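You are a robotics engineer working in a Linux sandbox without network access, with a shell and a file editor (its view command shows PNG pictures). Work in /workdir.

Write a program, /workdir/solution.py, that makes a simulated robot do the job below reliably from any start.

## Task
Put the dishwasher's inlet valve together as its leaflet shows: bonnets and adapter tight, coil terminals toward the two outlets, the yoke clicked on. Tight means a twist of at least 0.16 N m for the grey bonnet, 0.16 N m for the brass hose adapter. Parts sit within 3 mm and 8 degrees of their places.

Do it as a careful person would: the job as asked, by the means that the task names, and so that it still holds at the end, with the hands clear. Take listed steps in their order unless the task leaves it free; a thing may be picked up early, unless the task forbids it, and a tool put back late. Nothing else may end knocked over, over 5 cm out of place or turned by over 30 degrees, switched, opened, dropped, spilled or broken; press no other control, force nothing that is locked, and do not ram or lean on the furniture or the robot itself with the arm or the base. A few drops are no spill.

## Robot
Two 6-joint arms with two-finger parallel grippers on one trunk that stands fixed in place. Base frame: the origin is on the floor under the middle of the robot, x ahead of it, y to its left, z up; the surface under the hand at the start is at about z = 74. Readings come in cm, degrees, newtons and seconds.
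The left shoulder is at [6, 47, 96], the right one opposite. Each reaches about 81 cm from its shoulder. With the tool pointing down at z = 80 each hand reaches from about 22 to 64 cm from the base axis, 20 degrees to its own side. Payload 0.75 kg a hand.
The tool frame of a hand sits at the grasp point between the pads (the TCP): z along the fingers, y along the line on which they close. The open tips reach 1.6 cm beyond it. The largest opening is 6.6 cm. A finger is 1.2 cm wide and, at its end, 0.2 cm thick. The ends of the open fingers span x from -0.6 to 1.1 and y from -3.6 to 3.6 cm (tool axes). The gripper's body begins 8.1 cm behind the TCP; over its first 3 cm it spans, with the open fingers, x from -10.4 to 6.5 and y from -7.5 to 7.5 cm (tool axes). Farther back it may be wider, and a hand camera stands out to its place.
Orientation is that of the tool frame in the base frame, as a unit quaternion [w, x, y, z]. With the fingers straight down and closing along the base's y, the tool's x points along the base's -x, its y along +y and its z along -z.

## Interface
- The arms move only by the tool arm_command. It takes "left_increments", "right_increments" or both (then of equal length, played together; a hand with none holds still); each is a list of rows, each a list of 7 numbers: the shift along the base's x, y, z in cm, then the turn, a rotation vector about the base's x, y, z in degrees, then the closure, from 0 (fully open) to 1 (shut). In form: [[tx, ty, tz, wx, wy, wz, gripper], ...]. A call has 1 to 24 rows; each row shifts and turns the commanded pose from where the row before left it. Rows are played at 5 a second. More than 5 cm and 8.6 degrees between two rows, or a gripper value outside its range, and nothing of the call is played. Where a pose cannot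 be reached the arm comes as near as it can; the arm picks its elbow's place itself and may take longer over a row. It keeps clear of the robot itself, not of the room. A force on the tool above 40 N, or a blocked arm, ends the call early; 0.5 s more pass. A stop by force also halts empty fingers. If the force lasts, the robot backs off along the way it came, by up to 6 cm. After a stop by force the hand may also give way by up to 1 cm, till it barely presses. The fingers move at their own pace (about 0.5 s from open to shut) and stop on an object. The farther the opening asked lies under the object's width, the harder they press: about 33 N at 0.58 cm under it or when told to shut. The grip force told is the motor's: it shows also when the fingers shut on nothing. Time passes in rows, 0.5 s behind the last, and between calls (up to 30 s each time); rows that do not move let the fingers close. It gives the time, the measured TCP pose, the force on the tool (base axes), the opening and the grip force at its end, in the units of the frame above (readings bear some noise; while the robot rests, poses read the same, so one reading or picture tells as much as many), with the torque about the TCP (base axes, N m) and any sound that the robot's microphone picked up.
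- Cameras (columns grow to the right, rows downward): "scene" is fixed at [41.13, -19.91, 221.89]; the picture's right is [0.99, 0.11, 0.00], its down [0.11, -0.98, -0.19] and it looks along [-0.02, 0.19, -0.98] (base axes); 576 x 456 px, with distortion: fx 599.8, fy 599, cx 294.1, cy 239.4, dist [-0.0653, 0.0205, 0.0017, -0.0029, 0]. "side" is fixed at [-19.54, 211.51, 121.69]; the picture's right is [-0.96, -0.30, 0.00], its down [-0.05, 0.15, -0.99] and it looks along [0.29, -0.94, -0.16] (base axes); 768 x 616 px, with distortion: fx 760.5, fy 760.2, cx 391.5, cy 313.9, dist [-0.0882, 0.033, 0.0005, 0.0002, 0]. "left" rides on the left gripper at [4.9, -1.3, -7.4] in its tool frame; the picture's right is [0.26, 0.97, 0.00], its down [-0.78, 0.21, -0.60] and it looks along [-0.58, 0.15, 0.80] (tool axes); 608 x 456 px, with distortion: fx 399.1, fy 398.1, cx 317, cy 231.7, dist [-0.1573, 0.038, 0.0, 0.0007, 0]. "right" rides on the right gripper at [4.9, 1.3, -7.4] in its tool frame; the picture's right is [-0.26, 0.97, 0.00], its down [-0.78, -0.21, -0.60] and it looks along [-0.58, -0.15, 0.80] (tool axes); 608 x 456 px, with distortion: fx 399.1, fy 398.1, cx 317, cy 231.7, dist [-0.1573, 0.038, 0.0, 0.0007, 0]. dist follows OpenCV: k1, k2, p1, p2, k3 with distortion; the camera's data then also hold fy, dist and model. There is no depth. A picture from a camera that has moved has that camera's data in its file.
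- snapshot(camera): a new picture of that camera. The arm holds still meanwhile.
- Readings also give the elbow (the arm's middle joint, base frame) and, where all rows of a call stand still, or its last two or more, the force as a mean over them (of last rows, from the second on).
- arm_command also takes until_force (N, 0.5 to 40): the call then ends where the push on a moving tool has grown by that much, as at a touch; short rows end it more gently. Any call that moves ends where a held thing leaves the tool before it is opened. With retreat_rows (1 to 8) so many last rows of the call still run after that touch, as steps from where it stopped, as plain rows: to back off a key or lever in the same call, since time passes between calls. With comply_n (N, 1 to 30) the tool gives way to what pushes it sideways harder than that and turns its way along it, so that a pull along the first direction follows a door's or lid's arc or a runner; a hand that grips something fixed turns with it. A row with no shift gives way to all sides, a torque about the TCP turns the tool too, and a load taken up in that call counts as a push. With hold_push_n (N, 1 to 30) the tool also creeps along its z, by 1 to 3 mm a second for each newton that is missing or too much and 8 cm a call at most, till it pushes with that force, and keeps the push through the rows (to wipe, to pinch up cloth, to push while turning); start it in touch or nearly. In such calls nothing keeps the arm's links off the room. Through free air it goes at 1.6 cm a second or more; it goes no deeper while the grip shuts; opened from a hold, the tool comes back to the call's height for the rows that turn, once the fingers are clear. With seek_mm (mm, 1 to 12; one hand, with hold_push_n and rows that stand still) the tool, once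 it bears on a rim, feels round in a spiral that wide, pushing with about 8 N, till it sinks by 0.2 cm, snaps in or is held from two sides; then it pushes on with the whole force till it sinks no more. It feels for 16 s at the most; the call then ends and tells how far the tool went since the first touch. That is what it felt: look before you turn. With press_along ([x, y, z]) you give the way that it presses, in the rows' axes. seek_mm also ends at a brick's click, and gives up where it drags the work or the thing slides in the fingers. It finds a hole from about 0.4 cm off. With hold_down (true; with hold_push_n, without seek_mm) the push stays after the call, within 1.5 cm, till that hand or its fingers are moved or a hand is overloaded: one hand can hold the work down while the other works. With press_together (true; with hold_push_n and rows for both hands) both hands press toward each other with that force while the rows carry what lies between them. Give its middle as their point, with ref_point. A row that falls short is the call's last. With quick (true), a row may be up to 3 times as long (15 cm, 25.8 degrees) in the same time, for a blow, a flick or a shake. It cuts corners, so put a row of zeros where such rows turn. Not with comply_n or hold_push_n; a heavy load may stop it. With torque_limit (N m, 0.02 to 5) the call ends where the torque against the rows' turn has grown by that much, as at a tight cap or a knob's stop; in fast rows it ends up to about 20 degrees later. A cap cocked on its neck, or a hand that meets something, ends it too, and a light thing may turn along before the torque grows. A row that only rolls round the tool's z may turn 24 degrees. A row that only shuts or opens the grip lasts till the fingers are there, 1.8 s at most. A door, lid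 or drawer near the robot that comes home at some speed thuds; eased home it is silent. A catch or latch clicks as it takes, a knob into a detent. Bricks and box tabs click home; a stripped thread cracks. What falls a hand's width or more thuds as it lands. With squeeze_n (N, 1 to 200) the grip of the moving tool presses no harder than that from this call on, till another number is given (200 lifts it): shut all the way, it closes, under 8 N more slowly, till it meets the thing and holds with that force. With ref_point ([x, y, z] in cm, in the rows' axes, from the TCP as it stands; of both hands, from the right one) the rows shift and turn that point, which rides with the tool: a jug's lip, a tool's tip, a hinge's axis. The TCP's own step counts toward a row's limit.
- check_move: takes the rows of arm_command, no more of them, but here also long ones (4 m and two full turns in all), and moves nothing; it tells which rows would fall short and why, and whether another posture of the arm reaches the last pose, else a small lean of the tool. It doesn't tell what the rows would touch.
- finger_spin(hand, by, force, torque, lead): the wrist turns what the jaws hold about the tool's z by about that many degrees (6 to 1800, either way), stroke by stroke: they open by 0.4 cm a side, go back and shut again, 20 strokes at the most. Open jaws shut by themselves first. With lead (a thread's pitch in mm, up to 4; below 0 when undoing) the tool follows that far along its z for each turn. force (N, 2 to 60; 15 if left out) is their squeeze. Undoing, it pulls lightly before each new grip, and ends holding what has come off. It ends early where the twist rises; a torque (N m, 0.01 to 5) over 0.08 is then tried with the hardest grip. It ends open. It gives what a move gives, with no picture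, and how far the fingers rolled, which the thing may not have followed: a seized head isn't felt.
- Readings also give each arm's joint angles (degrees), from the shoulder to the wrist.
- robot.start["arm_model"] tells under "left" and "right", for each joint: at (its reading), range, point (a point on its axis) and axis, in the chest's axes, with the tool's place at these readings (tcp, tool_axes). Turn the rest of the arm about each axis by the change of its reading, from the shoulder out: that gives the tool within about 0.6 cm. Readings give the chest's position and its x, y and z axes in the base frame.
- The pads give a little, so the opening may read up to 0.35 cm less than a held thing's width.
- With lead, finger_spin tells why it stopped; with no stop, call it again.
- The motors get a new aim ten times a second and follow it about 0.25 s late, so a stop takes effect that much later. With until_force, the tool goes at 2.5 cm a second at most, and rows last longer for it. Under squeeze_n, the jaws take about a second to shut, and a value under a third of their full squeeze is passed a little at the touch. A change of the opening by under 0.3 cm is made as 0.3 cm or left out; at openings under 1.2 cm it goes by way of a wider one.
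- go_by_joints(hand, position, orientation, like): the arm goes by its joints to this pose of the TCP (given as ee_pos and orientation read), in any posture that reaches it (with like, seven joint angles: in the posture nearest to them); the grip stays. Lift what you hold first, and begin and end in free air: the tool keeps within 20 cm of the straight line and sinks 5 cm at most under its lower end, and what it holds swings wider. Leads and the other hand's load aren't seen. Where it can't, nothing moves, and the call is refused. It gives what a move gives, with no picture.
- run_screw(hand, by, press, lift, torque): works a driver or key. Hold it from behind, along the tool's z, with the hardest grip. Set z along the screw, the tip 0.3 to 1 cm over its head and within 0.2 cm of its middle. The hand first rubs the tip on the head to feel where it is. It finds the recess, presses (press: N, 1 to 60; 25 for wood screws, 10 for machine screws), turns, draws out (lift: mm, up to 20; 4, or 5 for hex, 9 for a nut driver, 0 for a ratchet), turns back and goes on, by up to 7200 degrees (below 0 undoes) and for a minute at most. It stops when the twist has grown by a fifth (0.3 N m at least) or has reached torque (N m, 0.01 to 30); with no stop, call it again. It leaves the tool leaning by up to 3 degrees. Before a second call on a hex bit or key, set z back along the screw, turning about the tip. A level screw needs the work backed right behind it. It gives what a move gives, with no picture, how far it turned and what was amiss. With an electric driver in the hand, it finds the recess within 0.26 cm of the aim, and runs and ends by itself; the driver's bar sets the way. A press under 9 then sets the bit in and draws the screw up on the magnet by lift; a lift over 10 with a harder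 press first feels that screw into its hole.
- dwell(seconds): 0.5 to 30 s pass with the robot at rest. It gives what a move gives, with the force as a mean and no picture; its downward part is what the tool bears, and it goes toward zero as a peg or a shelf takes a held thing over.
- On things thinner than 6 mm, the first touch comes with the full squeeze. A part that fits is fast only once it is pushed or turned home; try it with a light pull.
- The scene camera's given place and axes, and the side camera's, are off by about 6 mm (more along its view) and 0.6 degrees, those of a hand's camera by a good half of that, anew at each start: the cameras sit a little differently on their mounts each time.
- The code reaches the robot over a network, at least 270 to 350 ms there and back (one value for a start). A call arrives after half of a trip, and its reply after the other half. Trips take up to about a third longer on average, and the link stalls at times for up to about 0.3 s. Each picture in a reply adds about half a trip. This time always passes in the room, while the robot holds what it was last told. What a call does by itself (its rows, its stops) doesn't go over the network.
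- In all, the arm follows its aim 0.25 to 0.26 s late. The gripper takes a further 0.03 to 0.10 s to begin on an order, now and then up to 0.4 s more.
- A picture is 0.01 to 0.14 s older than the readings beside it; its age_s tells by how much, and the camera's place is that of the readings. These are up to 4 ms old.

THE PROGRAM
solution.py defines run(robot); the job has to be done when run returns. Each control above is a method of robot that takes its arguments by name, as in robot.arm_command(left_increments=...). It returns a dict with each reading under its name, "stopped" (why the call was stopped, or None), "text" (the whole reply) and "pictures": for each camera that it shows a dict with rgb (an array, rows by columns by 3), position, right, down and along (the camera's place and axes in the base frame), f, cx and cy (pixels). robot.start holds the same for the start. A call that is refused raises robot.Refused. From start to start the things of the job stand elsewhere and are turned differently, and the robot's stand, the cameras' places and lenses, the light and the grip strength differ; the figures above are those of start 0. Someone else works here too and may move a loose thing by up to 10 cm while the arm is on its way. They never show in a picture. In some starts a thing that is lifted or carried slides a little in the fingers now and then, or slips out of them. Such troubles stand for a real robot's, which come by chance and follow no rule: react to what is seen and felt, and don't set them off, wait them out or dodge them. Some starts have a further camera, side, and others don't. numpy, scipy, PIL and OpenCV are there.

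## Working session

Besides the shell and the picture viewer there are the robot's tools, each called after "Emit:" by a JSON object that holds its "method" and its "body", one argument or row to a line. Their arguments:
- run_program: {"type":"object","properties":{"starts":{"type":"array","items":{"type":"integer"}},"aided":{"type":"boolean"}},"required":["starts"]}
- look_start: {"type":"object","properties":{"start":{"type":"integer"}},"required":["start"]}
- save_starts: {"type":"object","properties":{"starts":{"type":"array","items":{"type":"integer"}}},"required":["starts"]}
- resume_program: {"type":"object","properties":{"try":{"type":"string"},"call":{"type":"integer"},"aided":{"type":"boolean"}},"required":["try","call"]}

Start 0 reads:
t: 0.0
left_ee_pos: [33.63, 32.57, 97.91]
left_orientation: [-0.009, 0.001, 1.0, 0.004]
left_force: [0.2, -0.6, 0.0]
left_wrist_torque: [0.01, -0.05, 0.05]
left_gripper_width: 6.6
left_grip_force: 0.0
left_joint angles: [27.6, -5.9, 0.0, 112.6, 0.0, 74.5, 27.4]
left_elbow: [8.5, 45.72, 126.51]
right_ee_pos: [34.89, -3.54, 95.2]
right_orientation: [-0.007, -0.005, 1.0, -0.01]
right_force: [-0.1, 0.5, -0.3]
right_wrist_torque: [0.0, 0.03, 0.01]
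right_gripper_width: 6.6
right_grip_force: 0.1
right_joint angles: [56.3, 36.6, 0.0, 56.0, 0.1, 88.8, 55.8]
right_elbow: [18.61, -28.08, 116.53]
chest position: [0.0, 0.0, 96.01]
chest axes: [[1.0, 0.0, 0.0], [0.0, 1.0, 0.0], [0.0, 0.0, 1.0]]
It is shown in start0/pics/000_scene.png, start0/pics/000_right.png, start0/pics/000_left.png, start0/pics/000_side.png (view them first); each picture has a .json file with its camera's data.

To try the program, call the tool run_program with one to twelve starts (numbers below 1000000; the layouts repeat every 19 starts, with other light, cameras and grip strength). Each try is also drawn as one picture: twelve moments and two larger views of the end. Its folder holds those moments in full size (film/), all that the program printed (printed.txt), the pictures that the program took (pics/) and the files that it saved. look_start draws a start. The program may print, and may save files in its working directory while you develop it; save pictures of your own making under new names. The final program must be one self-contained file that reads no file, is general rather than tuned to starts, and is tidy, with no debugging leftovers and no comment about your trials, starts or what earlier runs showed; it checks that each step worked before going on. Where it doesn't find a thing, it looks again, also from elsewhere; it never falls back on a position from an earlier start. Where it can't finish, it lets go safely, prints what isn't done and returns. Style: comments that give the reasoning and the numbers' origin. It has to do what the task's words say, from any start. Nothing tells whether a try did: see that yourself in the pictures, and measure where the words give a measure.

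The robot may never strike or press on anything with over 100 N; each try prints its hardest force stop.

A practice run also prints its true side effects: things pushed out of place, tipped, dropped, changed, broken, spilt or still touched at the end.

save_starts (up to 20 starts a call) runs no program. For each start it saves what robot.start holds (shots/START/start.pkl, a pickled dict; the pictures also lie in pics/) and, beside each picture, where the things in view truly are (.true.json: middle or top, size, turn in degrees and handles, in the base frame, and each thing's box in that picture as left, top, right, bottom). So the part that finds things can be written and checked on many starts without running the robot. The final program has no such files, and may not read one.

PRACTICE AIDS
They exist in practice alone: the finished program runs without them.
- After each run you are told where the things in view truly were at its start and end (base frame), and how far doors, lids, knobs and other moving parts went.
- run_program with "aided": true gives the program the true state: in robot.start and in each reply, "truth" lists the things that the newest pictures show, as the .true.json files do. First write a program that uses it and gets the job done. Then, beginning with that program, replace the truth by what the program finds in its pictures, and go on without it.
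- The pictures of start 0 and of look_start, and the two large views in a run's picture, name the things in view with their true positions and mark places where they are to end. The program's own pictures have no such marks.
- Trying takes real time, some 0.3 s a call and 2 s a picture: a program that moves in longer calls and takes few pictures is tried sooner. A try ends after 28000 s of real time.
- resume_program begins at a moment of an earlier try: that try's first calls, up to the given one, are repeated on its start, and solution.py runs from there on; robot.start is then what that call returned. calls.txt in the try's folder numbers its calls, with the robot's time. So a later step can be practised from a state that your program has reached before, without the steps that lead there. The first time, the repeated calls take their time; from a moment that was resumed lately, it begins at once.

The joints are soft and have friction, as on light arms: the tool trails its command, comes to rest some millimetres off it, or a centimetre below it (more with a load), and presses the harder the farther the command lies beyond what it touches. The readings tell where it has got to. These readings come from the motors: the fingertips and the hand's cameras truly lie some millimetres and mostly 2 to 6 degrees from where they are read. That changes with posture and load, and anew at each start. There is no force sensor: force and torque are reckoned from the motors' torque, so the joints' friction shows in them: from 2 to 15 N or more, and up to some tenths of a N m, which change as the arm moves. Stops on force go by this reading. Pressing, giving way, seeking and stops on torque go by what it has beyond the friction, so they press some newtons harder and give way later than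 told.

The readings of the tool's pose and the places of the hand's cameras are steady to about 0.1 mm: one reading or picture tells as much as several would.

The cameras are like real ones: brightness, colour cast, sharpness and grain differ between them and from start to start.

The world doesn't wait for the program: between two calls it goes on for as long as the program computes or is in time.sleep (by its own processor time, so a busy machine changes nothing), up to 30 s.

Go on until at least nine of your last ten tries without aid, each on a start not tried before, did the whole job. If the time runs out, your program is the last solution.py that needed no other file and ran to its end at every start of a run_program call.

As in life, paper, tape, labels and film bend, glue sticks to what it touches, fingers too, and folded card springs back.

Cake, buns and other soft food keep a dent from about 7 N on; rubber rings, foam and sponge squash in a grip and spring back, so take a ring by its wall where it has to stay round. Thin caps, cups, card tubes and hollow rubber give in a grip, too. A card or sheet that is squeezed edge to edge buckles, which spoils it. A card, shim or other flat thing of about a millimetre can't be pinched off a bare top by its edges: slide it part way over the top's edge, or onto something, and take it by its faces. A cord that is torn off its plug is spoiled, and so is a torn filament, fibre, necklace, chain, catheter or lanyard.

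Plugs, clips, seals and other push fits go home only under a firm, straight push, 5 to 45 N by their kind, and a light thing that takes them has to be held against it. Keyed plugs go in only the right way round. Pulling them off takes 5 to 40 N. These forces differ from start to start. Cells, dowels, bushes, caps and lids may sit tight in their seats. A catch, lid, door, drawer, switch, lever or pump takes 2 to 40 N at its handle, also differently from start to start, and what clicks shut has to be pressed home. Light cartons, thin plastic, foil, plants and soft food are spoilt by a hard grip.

```bash
cd /workdir; ls -laR . | head -50; cat start0/pics/*.json; nproc; free -g; python3 -V; pip list 2>/dev/null
```

```text
.:
total 16
drwxr-xr-x  4 agent agent 4096 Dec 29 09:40 .
drwxr-xr-x 22 root  root  4096 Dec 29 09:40 ..
drwxr-xr-x  2 agent agent 4096 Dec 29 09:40 pics
drwxr-xr-x  3 agent agent 4096 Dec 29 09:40 start0

./pics:
total 8
drwxr-xr-x 2 agent agent 4096 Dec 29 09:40 .
drwxr-xr-x 4 agent agent 4096 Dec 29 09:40 ..

./start0:
total 12
drwxr-xr-x 3 agent agent 4096 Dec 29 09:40 .
drwxr-xr-x 4 agent agent 4096 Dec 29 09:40 ..
drwxr-xr-x 2 agent agent 4096 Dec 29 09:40 pics

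./start0/pics:
total 1812
drwxr-xr-x 2 agent agent   4096 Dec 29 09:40 .
drwxr-xr-x 3 agent agent   4096 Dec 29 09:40 ..
-rw-r--r-- 1 agent agent    269 Jan  1  1970 000_left.json
-rw-r--r-- 1 agent agent 408452 Jan  1  1970 000_left.png
-rw-r--r-- 1 agent agent    272 Jan  1  1970 000_right.json
-rw-r--r-- 1 agent agent 402092 Jan  1  1970 000_right.png
-rw-r--r-- 1 agent agent    275 Jan  1  1970 000_scene.json
-rw-r--r-- 1 agent agent 416392 Jan  1  1970 000_scene.png
-rw-r--r-- 1 agent agent    275 Jan  1  1970 000_side.json
-rw-r--r-- 1 agent agent 596126 Jan  1  1970 000_side.png
{"position": [28.89, 31.27, 105.35], "right": [-0.2545, 0.967, 0.0122], "down": [0.7854, 0.1993, 0.5861], "along": [0.5643, 0.1588, -0.8102], "f": 399.1, "cx": 317.0, "cy": 231.7, "fy": 398.1, "dist": [-0.1573, 0.038, 0.0, 0.0007, 0], "model": "radial", "age_s": 0.013}{"position": [30.12, -2.19, 102.56], "right": [0.2476, 0.9686, -0.0228], "down": [0.7854, -0.1869, 0.5901], "along": [0.5673, -0.1641, -0.8069], "f": 399.1, "cx": 317.0, "cy": 231.7, "fy": 398.1, "dist": [-0.1573, 0.038, 0.0, 0.0007, 0], "model": "radial", "age_s": 0.044}{"position": [41.13, -19.91, 221.89], "right": [0.9939, 0.1098, 0.0], "down": [0.1079, -0.9759, -0.1895], "along": [-0.0208, 0.1884, -0.9819], "f": 599.8, "cx": 294.1, "cy": 239.4, "fy": 599.0, "dist": [-0.0653, 0.0205, 0.0017, -0.0029, 0], "model": "radial", "age_s": 0.026}{"position": [-19.54, 211.51, 121.69], "right": [-0.9552, -0.296, 0.0], "down": [-0.0479, 0.1546, -0.9868], "along": [0.2921, -0.9426, -0.1618], "f": 760.5, "cx": 391.5, "cy": 313.9, "fy": 760.2, "dist": [-0.0882, 0.033, 0.0005, 0.0002, 0], "model": "radial", "age_s": 0.034}2
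               total        used        free      shared  buff/cache   available
Mem:               3           0           3           0           0           3
Swap:              0           0           0
Python 3.13.15
```

View /workdir/start0/pics/000_scene.png

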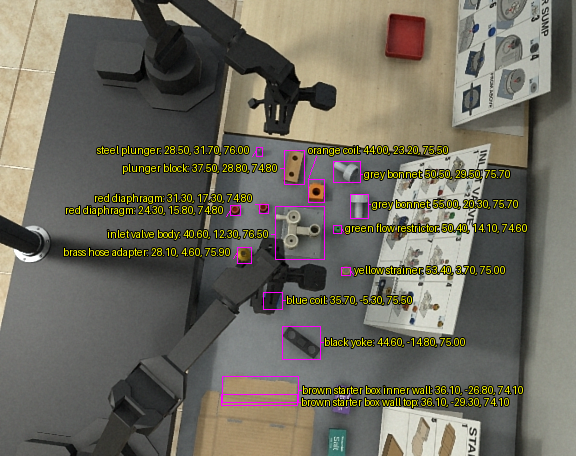

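View /workdir/start0/pics/000_right.png

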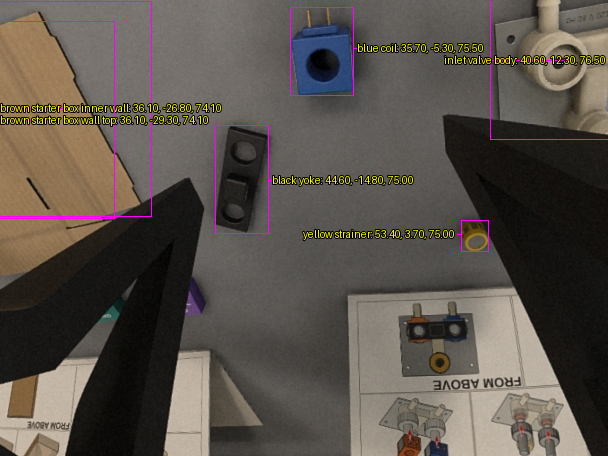

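View /workdir/start0/pics/000_left.png

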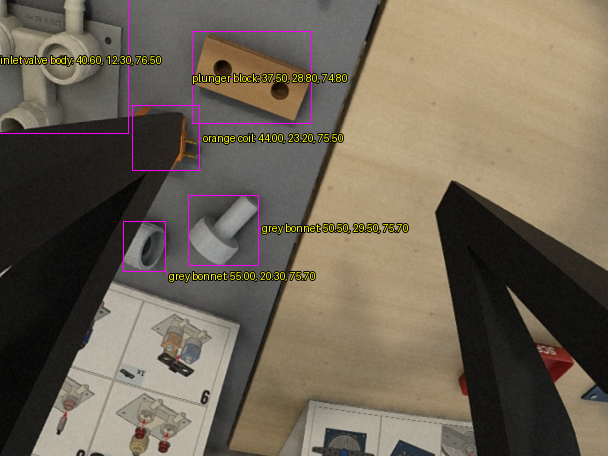

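View /workdir/start0/pics/000_side.png

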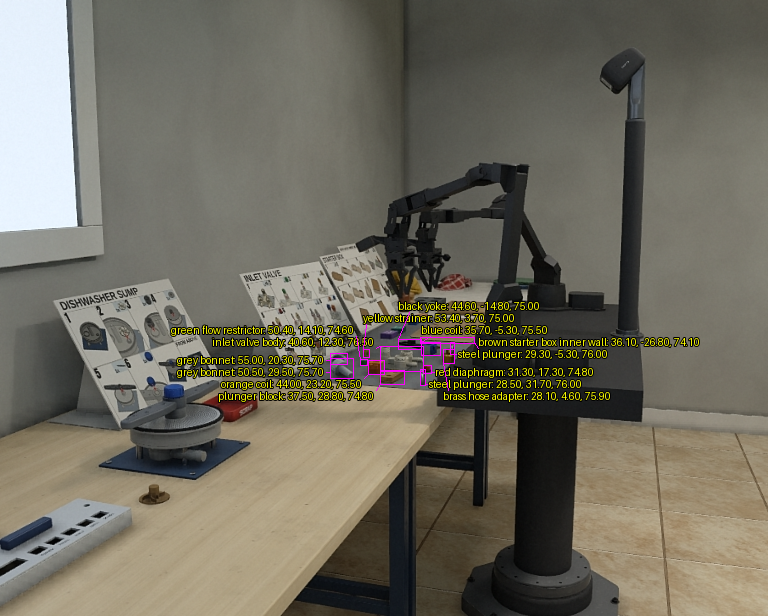

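Emit:
{"method": "save_starts", "body": {
  "starts": [0,1,2,3,4,5,6,7,8,9,10,11,12,13,14,15,16,17,18]
}}

```text
shots/0: start.pkl, pics/000_scene.true.json, pics/000_right.true.json, pics/000_left.true.json, pics/000_side.true.json
shots/1: start.pkl, pics/000_scene.true.json, pics/000_right.true.json, pics/000_left.true.json, pics/000_side.true.json
shots/2: start.pkl, pics/000_scene.true.json, pics/000_right.true.json, pics/000_left.true.json, pics/000_side.true.json
shots/3: start.pkl, pics/000_scene.true.json, pics/000_right.true.json, pics/000_left.true.json, pics/000_side.true.json
shots/4: start.pkl, pics/000_scene.true.json, pics/000_right.true.json, pics/000_left.true.json, pics/000_side.true.json
shots/5: start.pkl, pics/000_scene.true.json, pics/000_right.true.json, pics/000_left.true.json, pics/000_side.true.json
shots/6: start.pkl, pics/000_scene.true.json, pics/000_right.true.json, pics/000_left.true.json, pics/000_side.true.json
shots/7: start.pkl, pics/000_scene.true.json, pics/000_right.true.json, pics/000_left.true.json, pics/000_side.true.json
shots/8: start.pkl, pics/000_scene.true.json, pics/000_right.true.json, pics/000_left.true.json, pics/000_side.true.json
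shots/9: start.pkl, pics/000_scene.true.json, pics/000_right.true.json, pics/000_left.true.json, pics/000_side.true.json
shots/10: start.pkl, pics/000_scene.true.json, pics/000_right.true.json, pics/000_left.true.json, pics/000_side.true.json
shots/11: start.pkl, pics/000_scene.true.json, pics/000_right.true.json, pics/000_left.true.json, pics/000_side.true.json
shots/12: start.pkl, pics/000_scene.true.json, pics/000_right.true.json, pics/000_left.true.json, pics/000_side.true.json
shots/13: start.pkl, pics/000_scene.true.json, pics/000_right.true.json, pics/000_left.true.json, pics/000_side.true.json
shots/14: start.pkl, pics/000_scene.true.json, pics/000_right.true.json, pics/000_left.true.json, pics/000_side.true.json
shots/15: start.pkl, pics/000_scene.true.json, pics/000_right.true.json, pics/000_left.true.json, pics/000_side.true.json
shots/16: start.pkl, pics/000_scene.true.json, pics/000_right.true.json, pics/000_left.true.json, pics/000_side.true.json
shots/17: start.pkl, pics/000_scene.true.json, pics/000_right.true.json, pics/000_left.true.json, pics/000_side.true.json
shots/18: start.pkl, pics/000_scene.true.json, pics/000_right.true.json, pics/000_left.true.json, pics/000_side.true.json
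```

```bash
cd /workdir; cat > /tmp/a.py <<'E'
import json,pickle,numpy as np
for s in range(19):
    st=pickle.load(open(f'shots/{s}/start.pkl','rb'))
    print('--',s, list(st['pictures']), st['left_ee_pos'],st['right_ee_pos'],st['chest position'],st['arm_model']['left']['point'][1],st['arm_model']['right']['point'][1], st['pictures']['scene']['position'], st['pictures']['scene']['rgb'].shape,st['pictures']['left']['rgb'].shape,st['pictures']['left']['f'])
    T=json.load(open(f'shots/{s}/pics/000_scene.true.json'))['things']
    print('  '+'; '.join(f"{t['name'].split()[0][:3]}{t['name'].split()[-1][:4]} {t['centre']} y{t.get('yaw')} t{t.get('tilt')}" for t in T if 'starter' not in t['name']))
E
python3 /tmp/a.py
```

```text
-- 0 ['scene', 'right', 'left', 'side'] [33.63, 32.57, 97.91] [34.89, -3.54, 95.2] [0.0, 0.0, 96.01] [6.0, 47.0, 0.0] [6.0, -47.0, 0.0] [ 41.13 -19.91 221.89] (456, 576, 3) (456, 608, 3) 399.1
  inlbody [40.6, 12.3, 76.5] y-89.0 t0; reddiap [31.3, 17.3, 74.8] y175.0 t0; steplun [28.5, 31.7, 76.0] y86.0 t0; blucoil [35.7, -5.3, 75.5] y-98.0 t0; reddiap [24.3, 15.8, 74.8] y96.0 t0; steplun [29.3, -5.3, 76.0] y122.0 t0; oracoil [44.0, 23.2, 75.5] y-178.0 t0; grerest [50.4, 14.1, 74.6] y-44.0 t0; yelstra [53.4, 3.7, 75.0] y19.0 t0; grebonn [55.0, 20.3, 75.7] y-84.0 t107; grebonn [50.5, 29.5, 75.7] y150.0 t107; blayoke [44.6, -14.8, 75.0] y-29.0 t0; braadap [28.1, 4.6, 75.9] y35.0 t0; plubloc [37.5, 28.8, 74.8] y-95.0 t0
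-- 1 ['scene', 'right', 'left', 'side'] [33.64, 10.64, 98.59] [35.33, -22.3, 107.48] [0.0, 0.01, 96.01] [6.0, 47.0, 0.0] [6.0, -47.0, 0.0] [   9.57 -164.27  112.51] (456, 576, 3) (456, 608, 3) 399.1
  inlbody [45.2, 4.0, 76.5] y-90.0 t0; reddiap [36.8, 15.9, 74.8] y122.0 t0; steplun [47.2, 28.7, 76.0] y-24.0 t0; blucoil [50.6, -23.0, 75.5] y-48.0 t0; reddiap [56.0, -0.1, 74.8] y-59.0 t0; steplun [41.3, 15.7, 76.0] y27.0 t0; oracoil [40.8, -8.3, 75.5] y179.0 t0; grerest [55.1, 7.6, 74.6] y70.0 t0; yelstra [48.8, 13.6, 75.0] y41.0 t0; grebonn [48.8, -10.3, 75.7] y103.0 t107; grebonn [28.7, 12.7, 75.7] y83.0 t107; blayoke [32.2, -7.8, 75.0] y-32.0 t0; braadap [55.4, -13.6, 75.9] y1.0 t0; plubloc [50.5, 22.0, 74.8] y-64.0 t0
-- 2 ['scene', 'right', 'left', 'side'] [34.25, 29.89, 104.15] [28.55, -3.9, 105.22] [-0.01, 0.01, 96.01] [6.0, 47.0, 0.0] [6.0, -47.0, 0.0] [ 81.95 -81.11 126.79] (456, 576, 3) (456, 608, 3) 399.1
  inlbody [50.3, 14.9, 76.5] y78.0 t0; reddiap [38.7, 20.5, 74.8] y-162.0 t0; steplun [61.0, 28.5, 76.0] y-94.0 t0; blucoil [34.4, 13.6, 75.5] y-118.0 t0; reddiap [36.6, 37.5, 74.8] y154.0 t0; steplun [49.6, 37.3, 76.0] y98.0 t0; oracoil [55.7, -0.2, 75.5] y-82.0 t0; grerest [62.2, 3.9, 74.6] y-119.0 t0; yelstra [29.5, -13.1, 75.0] y-140.0 t0; grebonn [27.9, 37.9, 75.7] y166.0 t107; grebonn [49.2, 31.1, 75.7] y98.0 t107; blayoke [48.7, -0.2, 75.0] y105.0 t0; braadap [28.0, -5.0, 75.9] y102.0 t0; plubloc [43.6, 39.8, 74.8] y-84.0 t0
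-- 3 ['scene', 'right', 'left', 'side'] [34.34, 69.67, 105.07] [35.18, -22.65, 102.65] [0.01, 0.01, 96.0] [6.0, 47.0, 0.0] [6.0, -47.0, 0.0] [ 91.9  -11.71 169.71] (456, 576, 3) (456, 608, 3) 399.1
  inlbody [46.3, 6.8, 76.5] y89.0 t0; reddiap [38.1, 23.7, 74.8] y-150.0 t0; steplun [63.4, 6.6, 76.0] y51.0 t0; blucoil [40.4, -10.1, 75.5] y43.0 t0; reddiap [33.6, 2.8, 74.8] y174.0 t0; steplun [59.8, 5.7, 76.0] y88.0 t0; oracoil [35.5, -19.3, 75.5] y-175.0 t0; grerest [50.0, -23.6, 74.6] y-147.0 t0; yelstra [53.5, -11.2, 75.0] y115.0 t0; grebonn [59.4, 12.8, 75.7] y-154.0 t107; grebonn [57.3, 24.5, 75.7] y-21.0 t107; blayoke [57.8, -3.6, 75.0] y169.0 t0; braadap [56.8, -18.8, 75.9] y-20.0 t0
-- 4 ['scene', 'right', 'left', 'side'] [36.42, 20.46, 100.43] [32.15, -14.47, 105.6] [-0.01, 0.0, 96.0] [6.0, 47.0, 0.0] [6.0, -47.0, 0.0] [ 62.01 127.42 123.43] (456, 576, 3) (456, 608, 3) 399.1
  inlbody [52.7, 10.1, 76.5] y-95.0 t0; reddiap [51.7, 20.7, 74.8] y11.0 t0; steplun [33.8, 28.2, 76.0] y27.0 t0; blucoil [56.5, -15.6, 75.5] y-25.0 t0; reddiap [56.6, 28.9, 74.8] y-91.0 t0; steplun [39.8, 11.8, 76.0] y93.0 t0; oracoil [39.3, 4.5, 75.5] y-175.0 t0; grerest [56.0, 21.2, 74.6] y-123.0 t0; yelstra [38.9, 20.8, 75.0] y-61.0 t0; grebonn [29.0, 3.2, 75.7] y-85.0 t107; grebonn [50.6, 29.9, 75.7] y-18.0 t107; blayoke [39.9, -12.7, 75.0] y-143.0 t0; braadap [48.9, -0.7, 75.9] y119.0 t0; plubloc [42.0, 28.3, 74.8] y-87.0 t0
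-- 5 ['scene', 'right', 'left', 'side'] [32.25, 14.52, 100.64] [28.1, -6.38, 95.37] [-0.0, -0.0, 96.02] [6.0, 47.0, 0.0] [6.0, -47.0, 0.0] [ 86.85 -65.69 137.08] (456, 576, 3) (456, 608, 3) 399.1
  inlbody [40.2, 9.0, 76.5] y-90.0 t0; reddiap [51.8, -2.4, 74.8] y-133.0 t0; steplun [40.7, 18.1, 76.0] y82.0 t0; blucoil [44.6, -14.3, 75.5] y-74.0 t0; reddiap [25.6, 10.4, 74.8] y74.0 t0; steplun [30.4, -1.8, 76.0] y32.0 t0; oracoil [50.4, 19.6, 75.5] y75.0 t0; grerest [34.8, 20.5, 74.6] y121.0 t0; yelstra [33.9, -10.5, 75.0] y36.0 t0; grebonn [38.8, -2.8, 75.7] y0.0 t107; grebonn [27.0, 16.4, 75.7] y-60.0 t107; blayoke [31.0, -16.7, 75.0] y167.0 t0; braadap [27.7, 2.5, 75.9] y-101.0 t0; plubloc [43.1, 27.3, 74.8] y-104.0 t0
-- 6 ['scene', 'right', 'left', 'side'] [37.08, 19.26, 101.1] [32.27, -14.28, 100.19] [0.02, -0.0, 96.0] [6.0, 47.0, 0.0] [6.0, -47.0, 0.0] [1.3000e-01 1.3622e+02 1.9315e+02] (456, 576, 3) (456, 608, 3) 399.1
  inlbody [54.7, 2.6, 76.5] y2.0 t0; reddiap [59.0, 17.7, 74.8] y56.0 t0; steplun [55.0, 37.6, 76.0] y25.0 t0; blucoil [30.5, -12.8, 75.5] y110.0 t0; reddiap [57.6, 32.4, 74.8] y16.0 t0; steplun [43.8, 12.8, 76.0] y-105.0 t0; oracoil [40.3, 1.1, 75.5] y15.0 t0; grerest [39.2, 21.3, 74.6] y78.0 t0; yelstra [34.8, 20.8, 75.0] y87.0 t0; grebonn [32.3, 6.0, 75.7] y5.0 t107; grebonn [43.9, 33.3, 75.7] y-97.0 t107; blayoke [58.5, -12.6, 75.0] y140.0 t0; braadap [52.6, 15.8, 75.9] y3.0 t0; plubloc [35.9, 28.7, 74.8] y-109.0 t0
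-- 7 ['scene', 'right', 'left', 'side'] [39.44, 30.6, 99.06] [33.18, -11.87, 98.41] [0.0, 0.0, 95.99] [6.0, 47.0, 0.0] [6.0, -47.0, 0.0] [ 61.65  17.94 207.19] (456, 576, 3) (456, 608, 3) 399.1
  inlbody [46.9, 18.8, 76.5] y-92.0 t0; reddiap [43.4, -12.9, 74.8] y170.0 t0; steplun [31.0, 9.4, 76.0] y-69.0 t0; blucoil [32.9, 3.5, 75.5] y-91.0 t0; reddiap [28.1, 26.9, 74.8] y22.0 t0; steplun [32.8, 19.9, 76.0] y16.0 t0; oracoil [31.7, -10.6, 75.5] y153.0 t0; grerest [46.6, 9.3, 74.6] y71.0 t0; yelstra [42.7, 5.2, 75.0] y175.0 t0; grebonn [62.8, 16.0, 75.7] y-93.0 t107; grebonn [43.4, 32.9, 75.7] y-82.0 t107; blayoke [58.4, 6.1, 75.0] y-85.0 t0; braadap [60.4, -3.7, 75.9] y60.0 t0; plubloc [35.2, 28.4, 74.8] y-127.0 t0
-- 8 ['scene', 'right', 'left', 'side'] [32.25, 14.61, 100.59] [32.08, -14.92, 105.22] [-0.01, 0.01, 96.0] [6.0, 47.0, 0.0] [6.0, -47.0, 0.0] [ 91.86 -66.32 135.21] (456, 576, 3) (456, 608, 3) 399.1
  inlbody [51.2, 8.7, 76.5] y4.0 t0; reddiap [60.6, 31.8, 74.8] y97.0 t0; steplun [33.9, 27.2, 76.0] y-24.0 t0; blucoil [35.7, -16.5, 75.5] y-55.0 t0; reddiap [48.8, 19.7, 74.8] y-27.0 t0; steplun [28.1, 14.6, 76.0] y43.0 t0; oracoil [53.4, -10.5, 75.5] y126.0 t0; grerest [38.6, 17.1, 74.6] y-140.0 t0; yelstra [38.7, -10.7, 75.0] y111.0 t0; grebonn [58.6, 24.9, 75.7] y97.0 t107; grebonn [50.8, 27.1, 75.7] y-161.0 t107; blayoke [54.6, -18.8, 75.0] y-30.0 t0; braadap [38.6, -5.5, 75.9] y14.0 t0; plubloc [44.4, 27.1, 74.8] y-93.0 t0
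-- 9 ['scene', 'right', 'left', 'side'] [31.11, 16.87, 105.3] [34.04, -8.94, 98.23] [-0.01, -0.01, 95.99] [6.0, 47.0, 0.0] [6.0, -47.0, 0.0] [  3.38 157.09 169.2 ] (456, 576, 3) (456, 608, 3) 399.1
  inlbody [53.0, 15.6, 76.5] y82.0 t0; reddiap [48.3, 26.1, 74.8] y155.0 t0; steplun [41.4, 11.7, 76.0] y-144.0 t0; blucoil [62.8, -10.3, 75.5] y82.0 t0; reddiap [50.0, 31.9, 74.8] y65.0 t0; steplun [34.3, 9.0, 76.0] y-124.0 t0; oracoil [47.6, -6.9, 75.5] y-108.0 t0; grerest [38.5, -7.2, 74.6] y121.0 t0; yelstra [43.0, 26.1, 75.0] y-35.0 t0; grebonn [60.2, 28.0, 75.7] y-141.0 t107; grebonn [61.8, 39.0, 75.7] y117.0 t107; blayoke [53.7, 1.9, 75.0] y162.0 t0; braadap [42.2, -14.0, 75.9] y31.0 t0
-- 10 ['scene', 'right', 'left', 'side'] [31.24, 16.62, 104.02] [39.7, -12.44, 95.27] [0.0, 0.01, 96.01] [6.0, 47.0, 0.0] [6.0, -47.0, 0.0] [-23.75 191.13 184.98] (456, 576, 3) (456, 608, 3) 399.1
  inlbody [43.7, 18.4, 76.5] y-93.0 t0; reddiap [51.7, 1.9, 74.8] y60.0 t0; steplun [55.6, 6.1, 76.0] y74.0 t0; blucoil [31.9, -13.9, 75.5] y-100.0 t0; reddiap [32.0, 20.3, 74.8] y101.0 t0; steplun [27.9, 26.9, 76.0] y-25.0 t0; oracoil [32.1, -1.7, 75.5] y-63.0 t0; grerest [33.8, 13.6, 74.6] y-18.0 t0; yelstra [38.3, 0.4, 75.0] y-166.0 t0; grebonn [55.1, 17.6, 75.7] y123.0 t107; grebonn [56.3, 32.6, 75.7] y80.0 t107; blayoke [53.4, -13.4, 75.0] y-163.0 t0; braadap [45.8, 3.2, 75.9] y-98.0 t0
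-- 11 ['scene', 'right', 'left', 'side'] [31.49, 16.13, 108.2] [33.64, -10.4, 101.38] [0.02, 0.01, 96.01] [6.0, 47.0, 0.0] [6.0, -47.0, 0.0] [  9.93 167.15 127.48] (456, 576, 3) (456, 608, 3) 399.1
  inlbody [45.2, 14.0, 76.5] y-90.0 t0; reddiap [29.4, 30.0, 74.8] y-131.0 t0; steplun [48.2, 35.8, 76.0] y-94.0 t0; blucoil [31.4, 1.3, 75.5] y92.0 t0; reddiap [45.6, 0.9, 74.8] y-13.0 t0; steplun [68.2, 35.3, 76.0] y-18.0 t0; oracoil [33.6, 17.6, 75.5] y94.0 t0; grerest [56.6, 22.8, 74.6] y-120.0 t0; yelstra [52.0, -2.7, 75.0] y69.0 t0; grebonn [55.9, 9.8, 75.7] y-176.0 t107; grebonn [44.6, 29.1, 75.7] y81.0 t107; blayoke [47.9, -8.5, 75.0] y-9.0 t0; braadap [36.5, -14.7, 75.9] y50.0 t0
-- 12 ['scene', 'right', 'left', 'side'] [33.32, 11.7, 102.07] [33.36, -11.22, 99.66] [-0.01, -0.01, 96.01] [6.0, 47.0, 0.0] [6.0, -47.0, 0.0] [ 69.77 -14.   200.04] (456, 576, 3) (456, 608, 3) 399.1
  inlbody [43.6, 8.6, 76.5] y156.0 t0; reddiap [35.6, 25.2, 74.8] y-120.0 t0; steplun [51.7, -5.8, 76.0] y138.0 t0; blucoil [52.7, -12.2, 75.5] y99.0 t0; reddiap [59.5, 18.4, 74.8] y-119.0 t0; steplun [61.9, 7.1, 76.0] y36.0 t0; oracoil [41.8, -10.5, 75.5] y-18.0 t0; grerest [36.5, -19.6, 74.6] y162.0 t0; yelstra [33.7, -9.9, 75.0] y102.0 t0; grebonn [44.0, 29.3, 75.7] y96.0 t107; grebonn [59.4, 12.5, 75.7] y-172.0 t107; blayoke [63.9, -12.9, 75.0] y80.0 t0; braadap [59.0, -23.2, 75.9] y28.0 t0
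-- 13 ['scene', 'right', 'left', 'side'] [26.65, 11.36, 107.23] [35.51, -21.91, 100.63] [0.01, -0.01, 96.0] [6.0, 47.0, 0.0] [6.0, -47.0, 0.0] [ 78.27  -1.31 186.43] (456, 576, 3) (456, 608, 3) 399.1
  inlbody [44.9, 6.6, 76.5] y179.0 t0; reddiap [40.7, -5.9, 74.8] y140.0 t0; steplun [57.5, -4.8, 76.0] y-153.0 t0; blucoil [39.0, -16.3, 75.5] y47.0 t0; reddiap [27.1, 3.5, 74.8] y29.0 t0; steplun [28.9, 17.5, 76.0] y175.0 t0; oracoil [48.5, -5.6, 75.5] y-117.0 t0; grerest [49.8, 15.7, 74.6] y0.0 t0; yelstra [35.1, -1.3, 75.0] y-77.0 t0; grebonn [59.0, 15.6, 75.7] y7.0 t107; grebonn [29.9, 25.3, 75.7] y86.0 t107; blayoke [48.8, -16.4, 75.0] y130.0 t0; braadap [30.5, -24.9, 75.9] y-64.0 t0
-- 14 ['scene', 'right', 'left', 'side'] [34.72, 23.37, 102.18] [33.97, -9.38, 101.92] [-0.02, 0.0, 96.0] [6.0, 47.0, 0.0] [6.0, -47.0, 0.0] [ 84.8  -60.95 165.28] (456, 576, 3) (456, 608, 3) 399.1
  inlbody [48.3, 15.4, 76.5] y-169.0 t0; reddiap [49.9, 37.0, 74.8] y12.0 t0; steplun [37.7, -2.6, 76.0] y15.0 t0; blucoil [55.6, 1.4, 75.5] y-81.0 t0; reddiap [44.4, 36.2, 74.8] y-68.0 t0; steplun [32.1, 34.3, 76.0] y85.0 t0; oracoil [63.8, 11.3, 75.5] y29.0 t0; grerest [55.0, -15.3, 74.6] y133.0 t0; yelstra [44.4, 31.4, 75.0] y68.0 t0; grebonn [45.6, -2.2, 75.7] y-46.0 t107; grebonn [68.6, 36.4, 75.7] y119.0 t107; blayoke [31.8, -14.3, 75.0] y95.0 t0; braadap [59.2, -5.7, 75.9] y-63.0 t0
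-- 15 ['scene', 'right', 'left', 'side'] [32.65, 13.49, 102.25] [35.75, -21.52, 101.32] [0.01, 0.0, 96.0] [6.0, 47.0, 0.0] [6.0, -47.0, 0.0] [ 85.01  42.31 168.54] (456, 576, 3) (456, 608, 3) 399.1
  inlbody [52.3, 3.3, 76.5] y-119.0 t0; reddiap [42.8, 26.5, 74.8] y108.0 t0; steplun [39.4, 11.9, 76.0] y174.0 t0; blucoil [60.8, -8.8, 75.5] y80.0 t0; reddiap [38.7, 7.4, 74.8] y-67.0 t0; steplun [61.3, 21.8, 76.0] y61.0 t0; oracoil [47.3, -11.8, 75.5] y-147.0 t0; grerest [40.3, -14.7, 74.6] y-124.0 t0; yelstra [37.9, -19.8, 75.0] y106.0 t0; grebonn [28.9, 3.5, 75.7] y154.0 t107; grebonn [55.2, 23.1, 75.7] y28.0 t107; blayoke [54.0, 15.9, 75.0] y-4.0 t0; braadap [30.6, -17.8, 75.9] y-43.0 t0; plubloc [32.1, 19.8, 74.8] y-79.0 t0
-- 16 ['scene', 'right', 'left', 'side'] [31.89, 15.37, 102.07] [32.72, -13.16, 99.38] [-0.0, 0.01, 95.99] [6.0, 47.0, 0.0] [6.0, -47.0, 0.0] [ 73.58  33.1  186.21] (456, 576, 3) (456, 608, 3) 399.1
  inlbody [29.5, 11.3, 76.5] y32.0 t0; reddiap [22.8, 26.2, 74.8] y-38.0 t0; steplun [33.9, 29.6, 76.0] y22.0 t0; blucoil [37.5, -12.8, 75.5] y-42.0 t0; reddiap [52.2, 23.2, 74.8] y-180.0 t0; steplun [44.1, 32.0, 76.0] y134.0 t0; oracoil [30.4, -4.2, 75.5] y8.0 t0; grerest [45.6, -7.9, 74.6] y-54.0 t0; yelstra [28.3, 25.2, 75.0] y144.0 t0; grebonn [42.7, 12.8, 75.7] y96.0 t107; grebonn [59.1, 34.5, 75.6] y6.0 t107; blayoke [52.1, 13.6, 75.0] y-96.0 t0; braadap [45.3, 1.0, 75.9] y85.0 t0; plubloc [42.9, 22.1, 74.8] y-70.0 t0
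-- 17 ['scene', 'right', 'left', 'side'] [35.09, 3.0, 97.76] [34.39, -23.75, 105.24] [0.0, 0.02, 96.02] [6.0, 47.0, 0.0] [6.0, -47.0, 0.0] [ -0.74 115.51 197.46] (456, 576, 3) (456, 608, 3) 399.1
  inlbody [38.5, 0.6, 76.5] y-134.0 t0; reddiap [30.6, 16.9, 74.8] y17.0 t0; steplun [48.9, 22.2, 76.0] y10.0 t0; blucoil [30.9, -30.3, 75.5] y166.0 t0; reddiap [58.6, 16.9, 74.8] y-55.0 t0; steplun [47.8, 15.0, 76.0] y74.0 t0; oracoil [36.9, -15.0, 75.5] y138.0 t0; grerest [47.2, -10.9, 74.6] y-18.0 t0; yelstra [55.3, -13.3, 75.0] y75.0 t0; grebonn [52.8, 5.2, 75.7] y-80.0 t107; grebonn [52.0, -2.6, 75.7] y-159.0 t107; blayoke [56.0, -19.0, 75.0] y-179.0 t0; braadap [54.6, -24.1, 75.9] y96.0 t0; plubloc [42.3, 15.2, 74.8] y-94.0 t0
-- 18 ['scene', 'right', 'left', 'side'] [31.51, 16.21, 105.94] [34.51, -7.12, 102.42] [-0.01, 0.0, 95.99] [6.0, 47.0, 0.0] [6.0, -47.0, 0.0] [ 67.83 126.46 108.31] (456, 576, 3) (456, 608, 3) 399.1
  inlbody [45.2, 14.0, 76.5] y-90.0 t0; reddiap [53.0, 36.2, 74.8] y-5.0 t0; steplun [29.8, 31.7, 76.0] y168.0 t0; blucoil [41.3, -2.6, 75.5] y100.0 t0; reddiap [34.7, 10.6, 74.8] y-118.0 t0; steplun [45.7, 23.5, 76.0] y-141.0 t0; oracoil [28.4, 18.3, 75.5] y159.0 t0; grerest [53.3, -7.3, 74.6] y-69.0 t0; yelstra [27.8, 9.0, 75.0] y-100.0 t0; grebonn [58.4, 14.6, 75.7] y37.0 t107; grebonn [51.1, 25.9, 75.7] y120.0 t107; blayoke [32.6, -8.3, 75.0] y54.0 t0; braadap [33.5, -16.8, 75.9] y170.0 t0
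```

```bash
cd /workdir; mkdir -p v; cat > /tmp/m.py <<'E'
import pickle,numpy as np,cv2
ims=[]
for s in range(19):
    st=pickle.load(open(f'shots/{s}/start.pkl','rb'))
    im=st['pictures']['scene']['rgb'][:,:,::-1].copy()
    cv2.putText(im,str(s),(5,25),0,1,(0,255,255),2)
    ims.append(im)
ims.append(ims[0]*0)
cv2.imwrite('v/scenesA.png',np.vstack([np.hstack(ims[i*3:i*3+3]) for i in range(3)]))
cv2.imwrite('v/scenesB.png',np.vstack([np.hstack(ims[9+i*3:9+i*3+3]) for i in range(3)]))
E
python3 /tmp/m.py
```

```text
(no output)
```

View /workdir/v/scenesA.png

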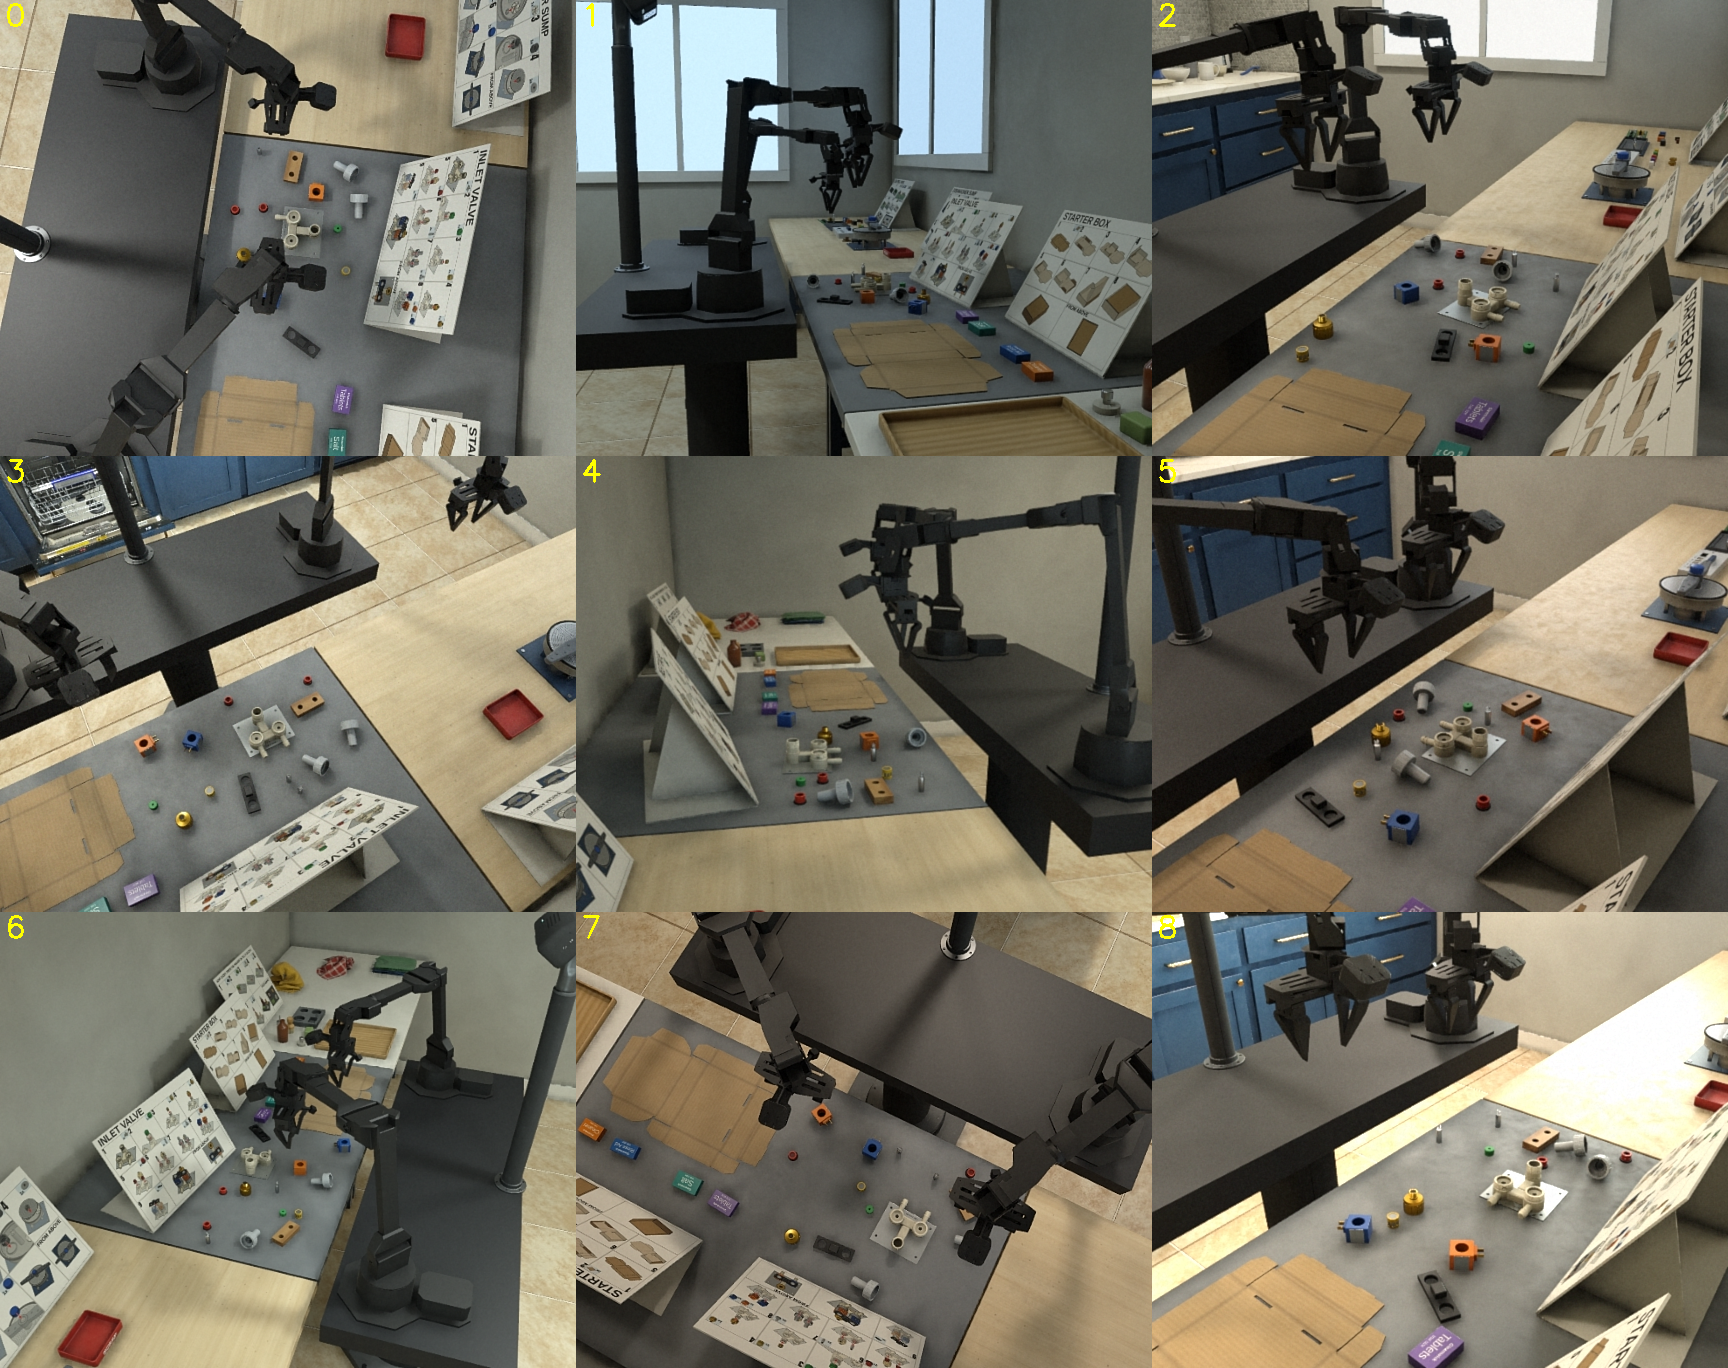

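View /workdir/v/scenesB.png

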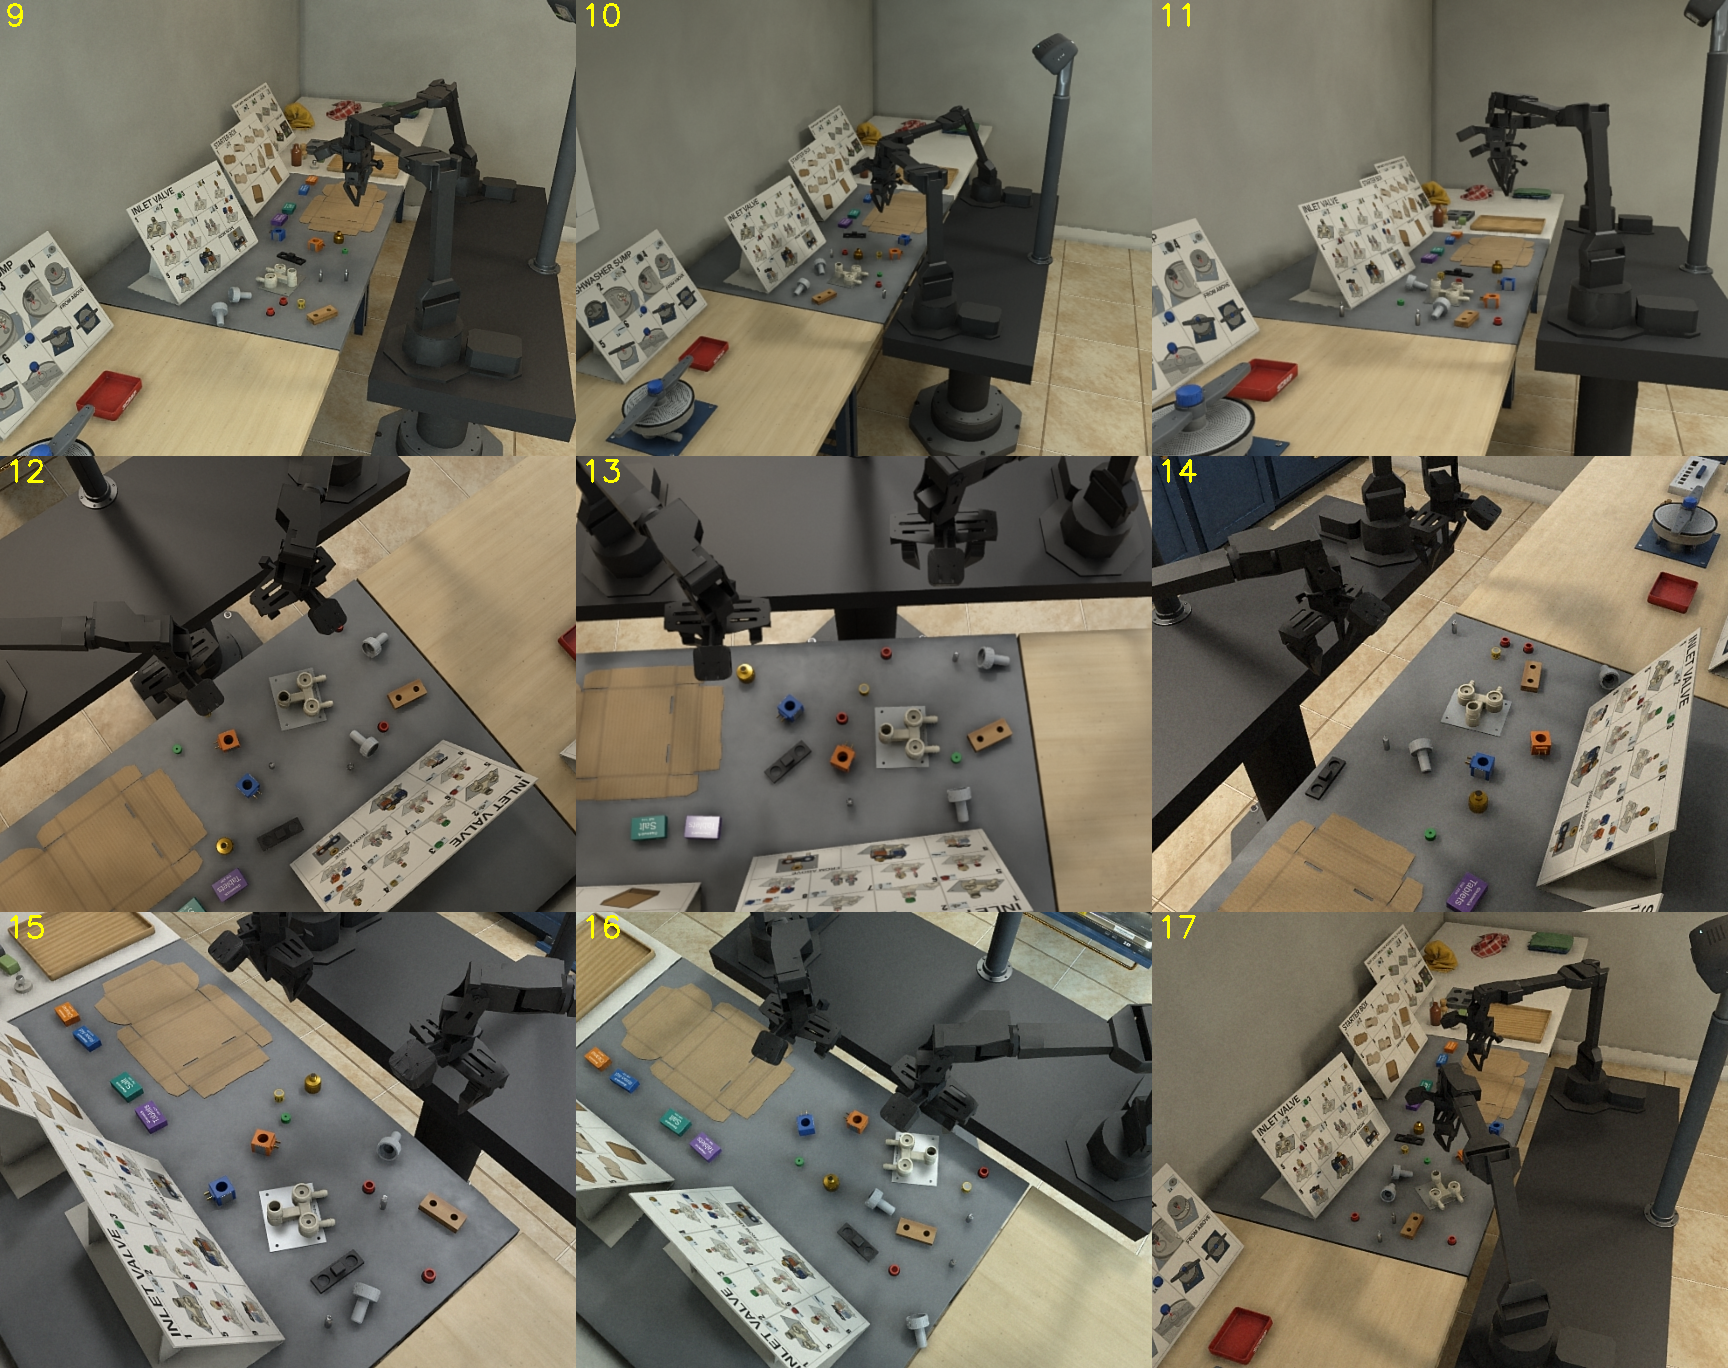

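```bash
cd /workdir; cat > solution.py <<'E'
import numpy as np, pickle, time
from scipy.spatial.transform import Rotation as Rot
DOWN=np.diag([-1.,1.,-1.])
def q2R(q): return Rot.from_quat([q[1],q[2],q[3],q[0]]).as_matrix()
def rv(v): return Rot.from_rotvec(np.radians(v)).as_matrix()
def run(robot):
    st={'r':robot.start}
    def move(h,p,R,g=0):
        r=st['r']; p0=np.array(r[h+'_ee_pos']); R0=q2R(r[h+'_orientation'])
        d=np.array(p)-p0; w=np.degrees(Rot.from_matrix(R@R0.T).as_rotvec())
        n=int(max(1,np.ceil(np.linalg.norm(d)/3),np.ceil(np.linalg.norm(w)/7)))
        t=time.time()
        r=robot.arm_command(**{h+'_increments':[[*(d/n),*(w/n),g]]*n})
        print(time.time()-t, list(r['pictures']), list(r)); print(r['text']); st['r']=r
        print('err',np.array(r[h+'_ee_pos'])-p, np.degrees(Rot.from_matrix(q2R(r[h+'_orientation'])@R.T).as_rotvec()))
    def snap(c):
        t=time.time(); r=robot.snapshot(camera=c); print('snap',time.time()-t,list(r),r['text']); print(r.get('truth'))
    print([a for a in dir(robot)])
    move('right',[35,-25,100],DOWN)
    for y in (25,12,0):
        move('left',[52,y,100],rv([0,-25,0])@DOWN); snap('left')
    for y in (0,12,25):
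        move('left',[52,y,91],rv([0,-25,0])@DOWN); snap('left')
    move('left',[41,12,87],DOWN); snap('left')
    move('left',[41,12,83],DOWN); snap('left')
    move('left',[36,12,85],rv([0,30,0])@DOWN); snap('left')
E
```

```text
(no output)
```

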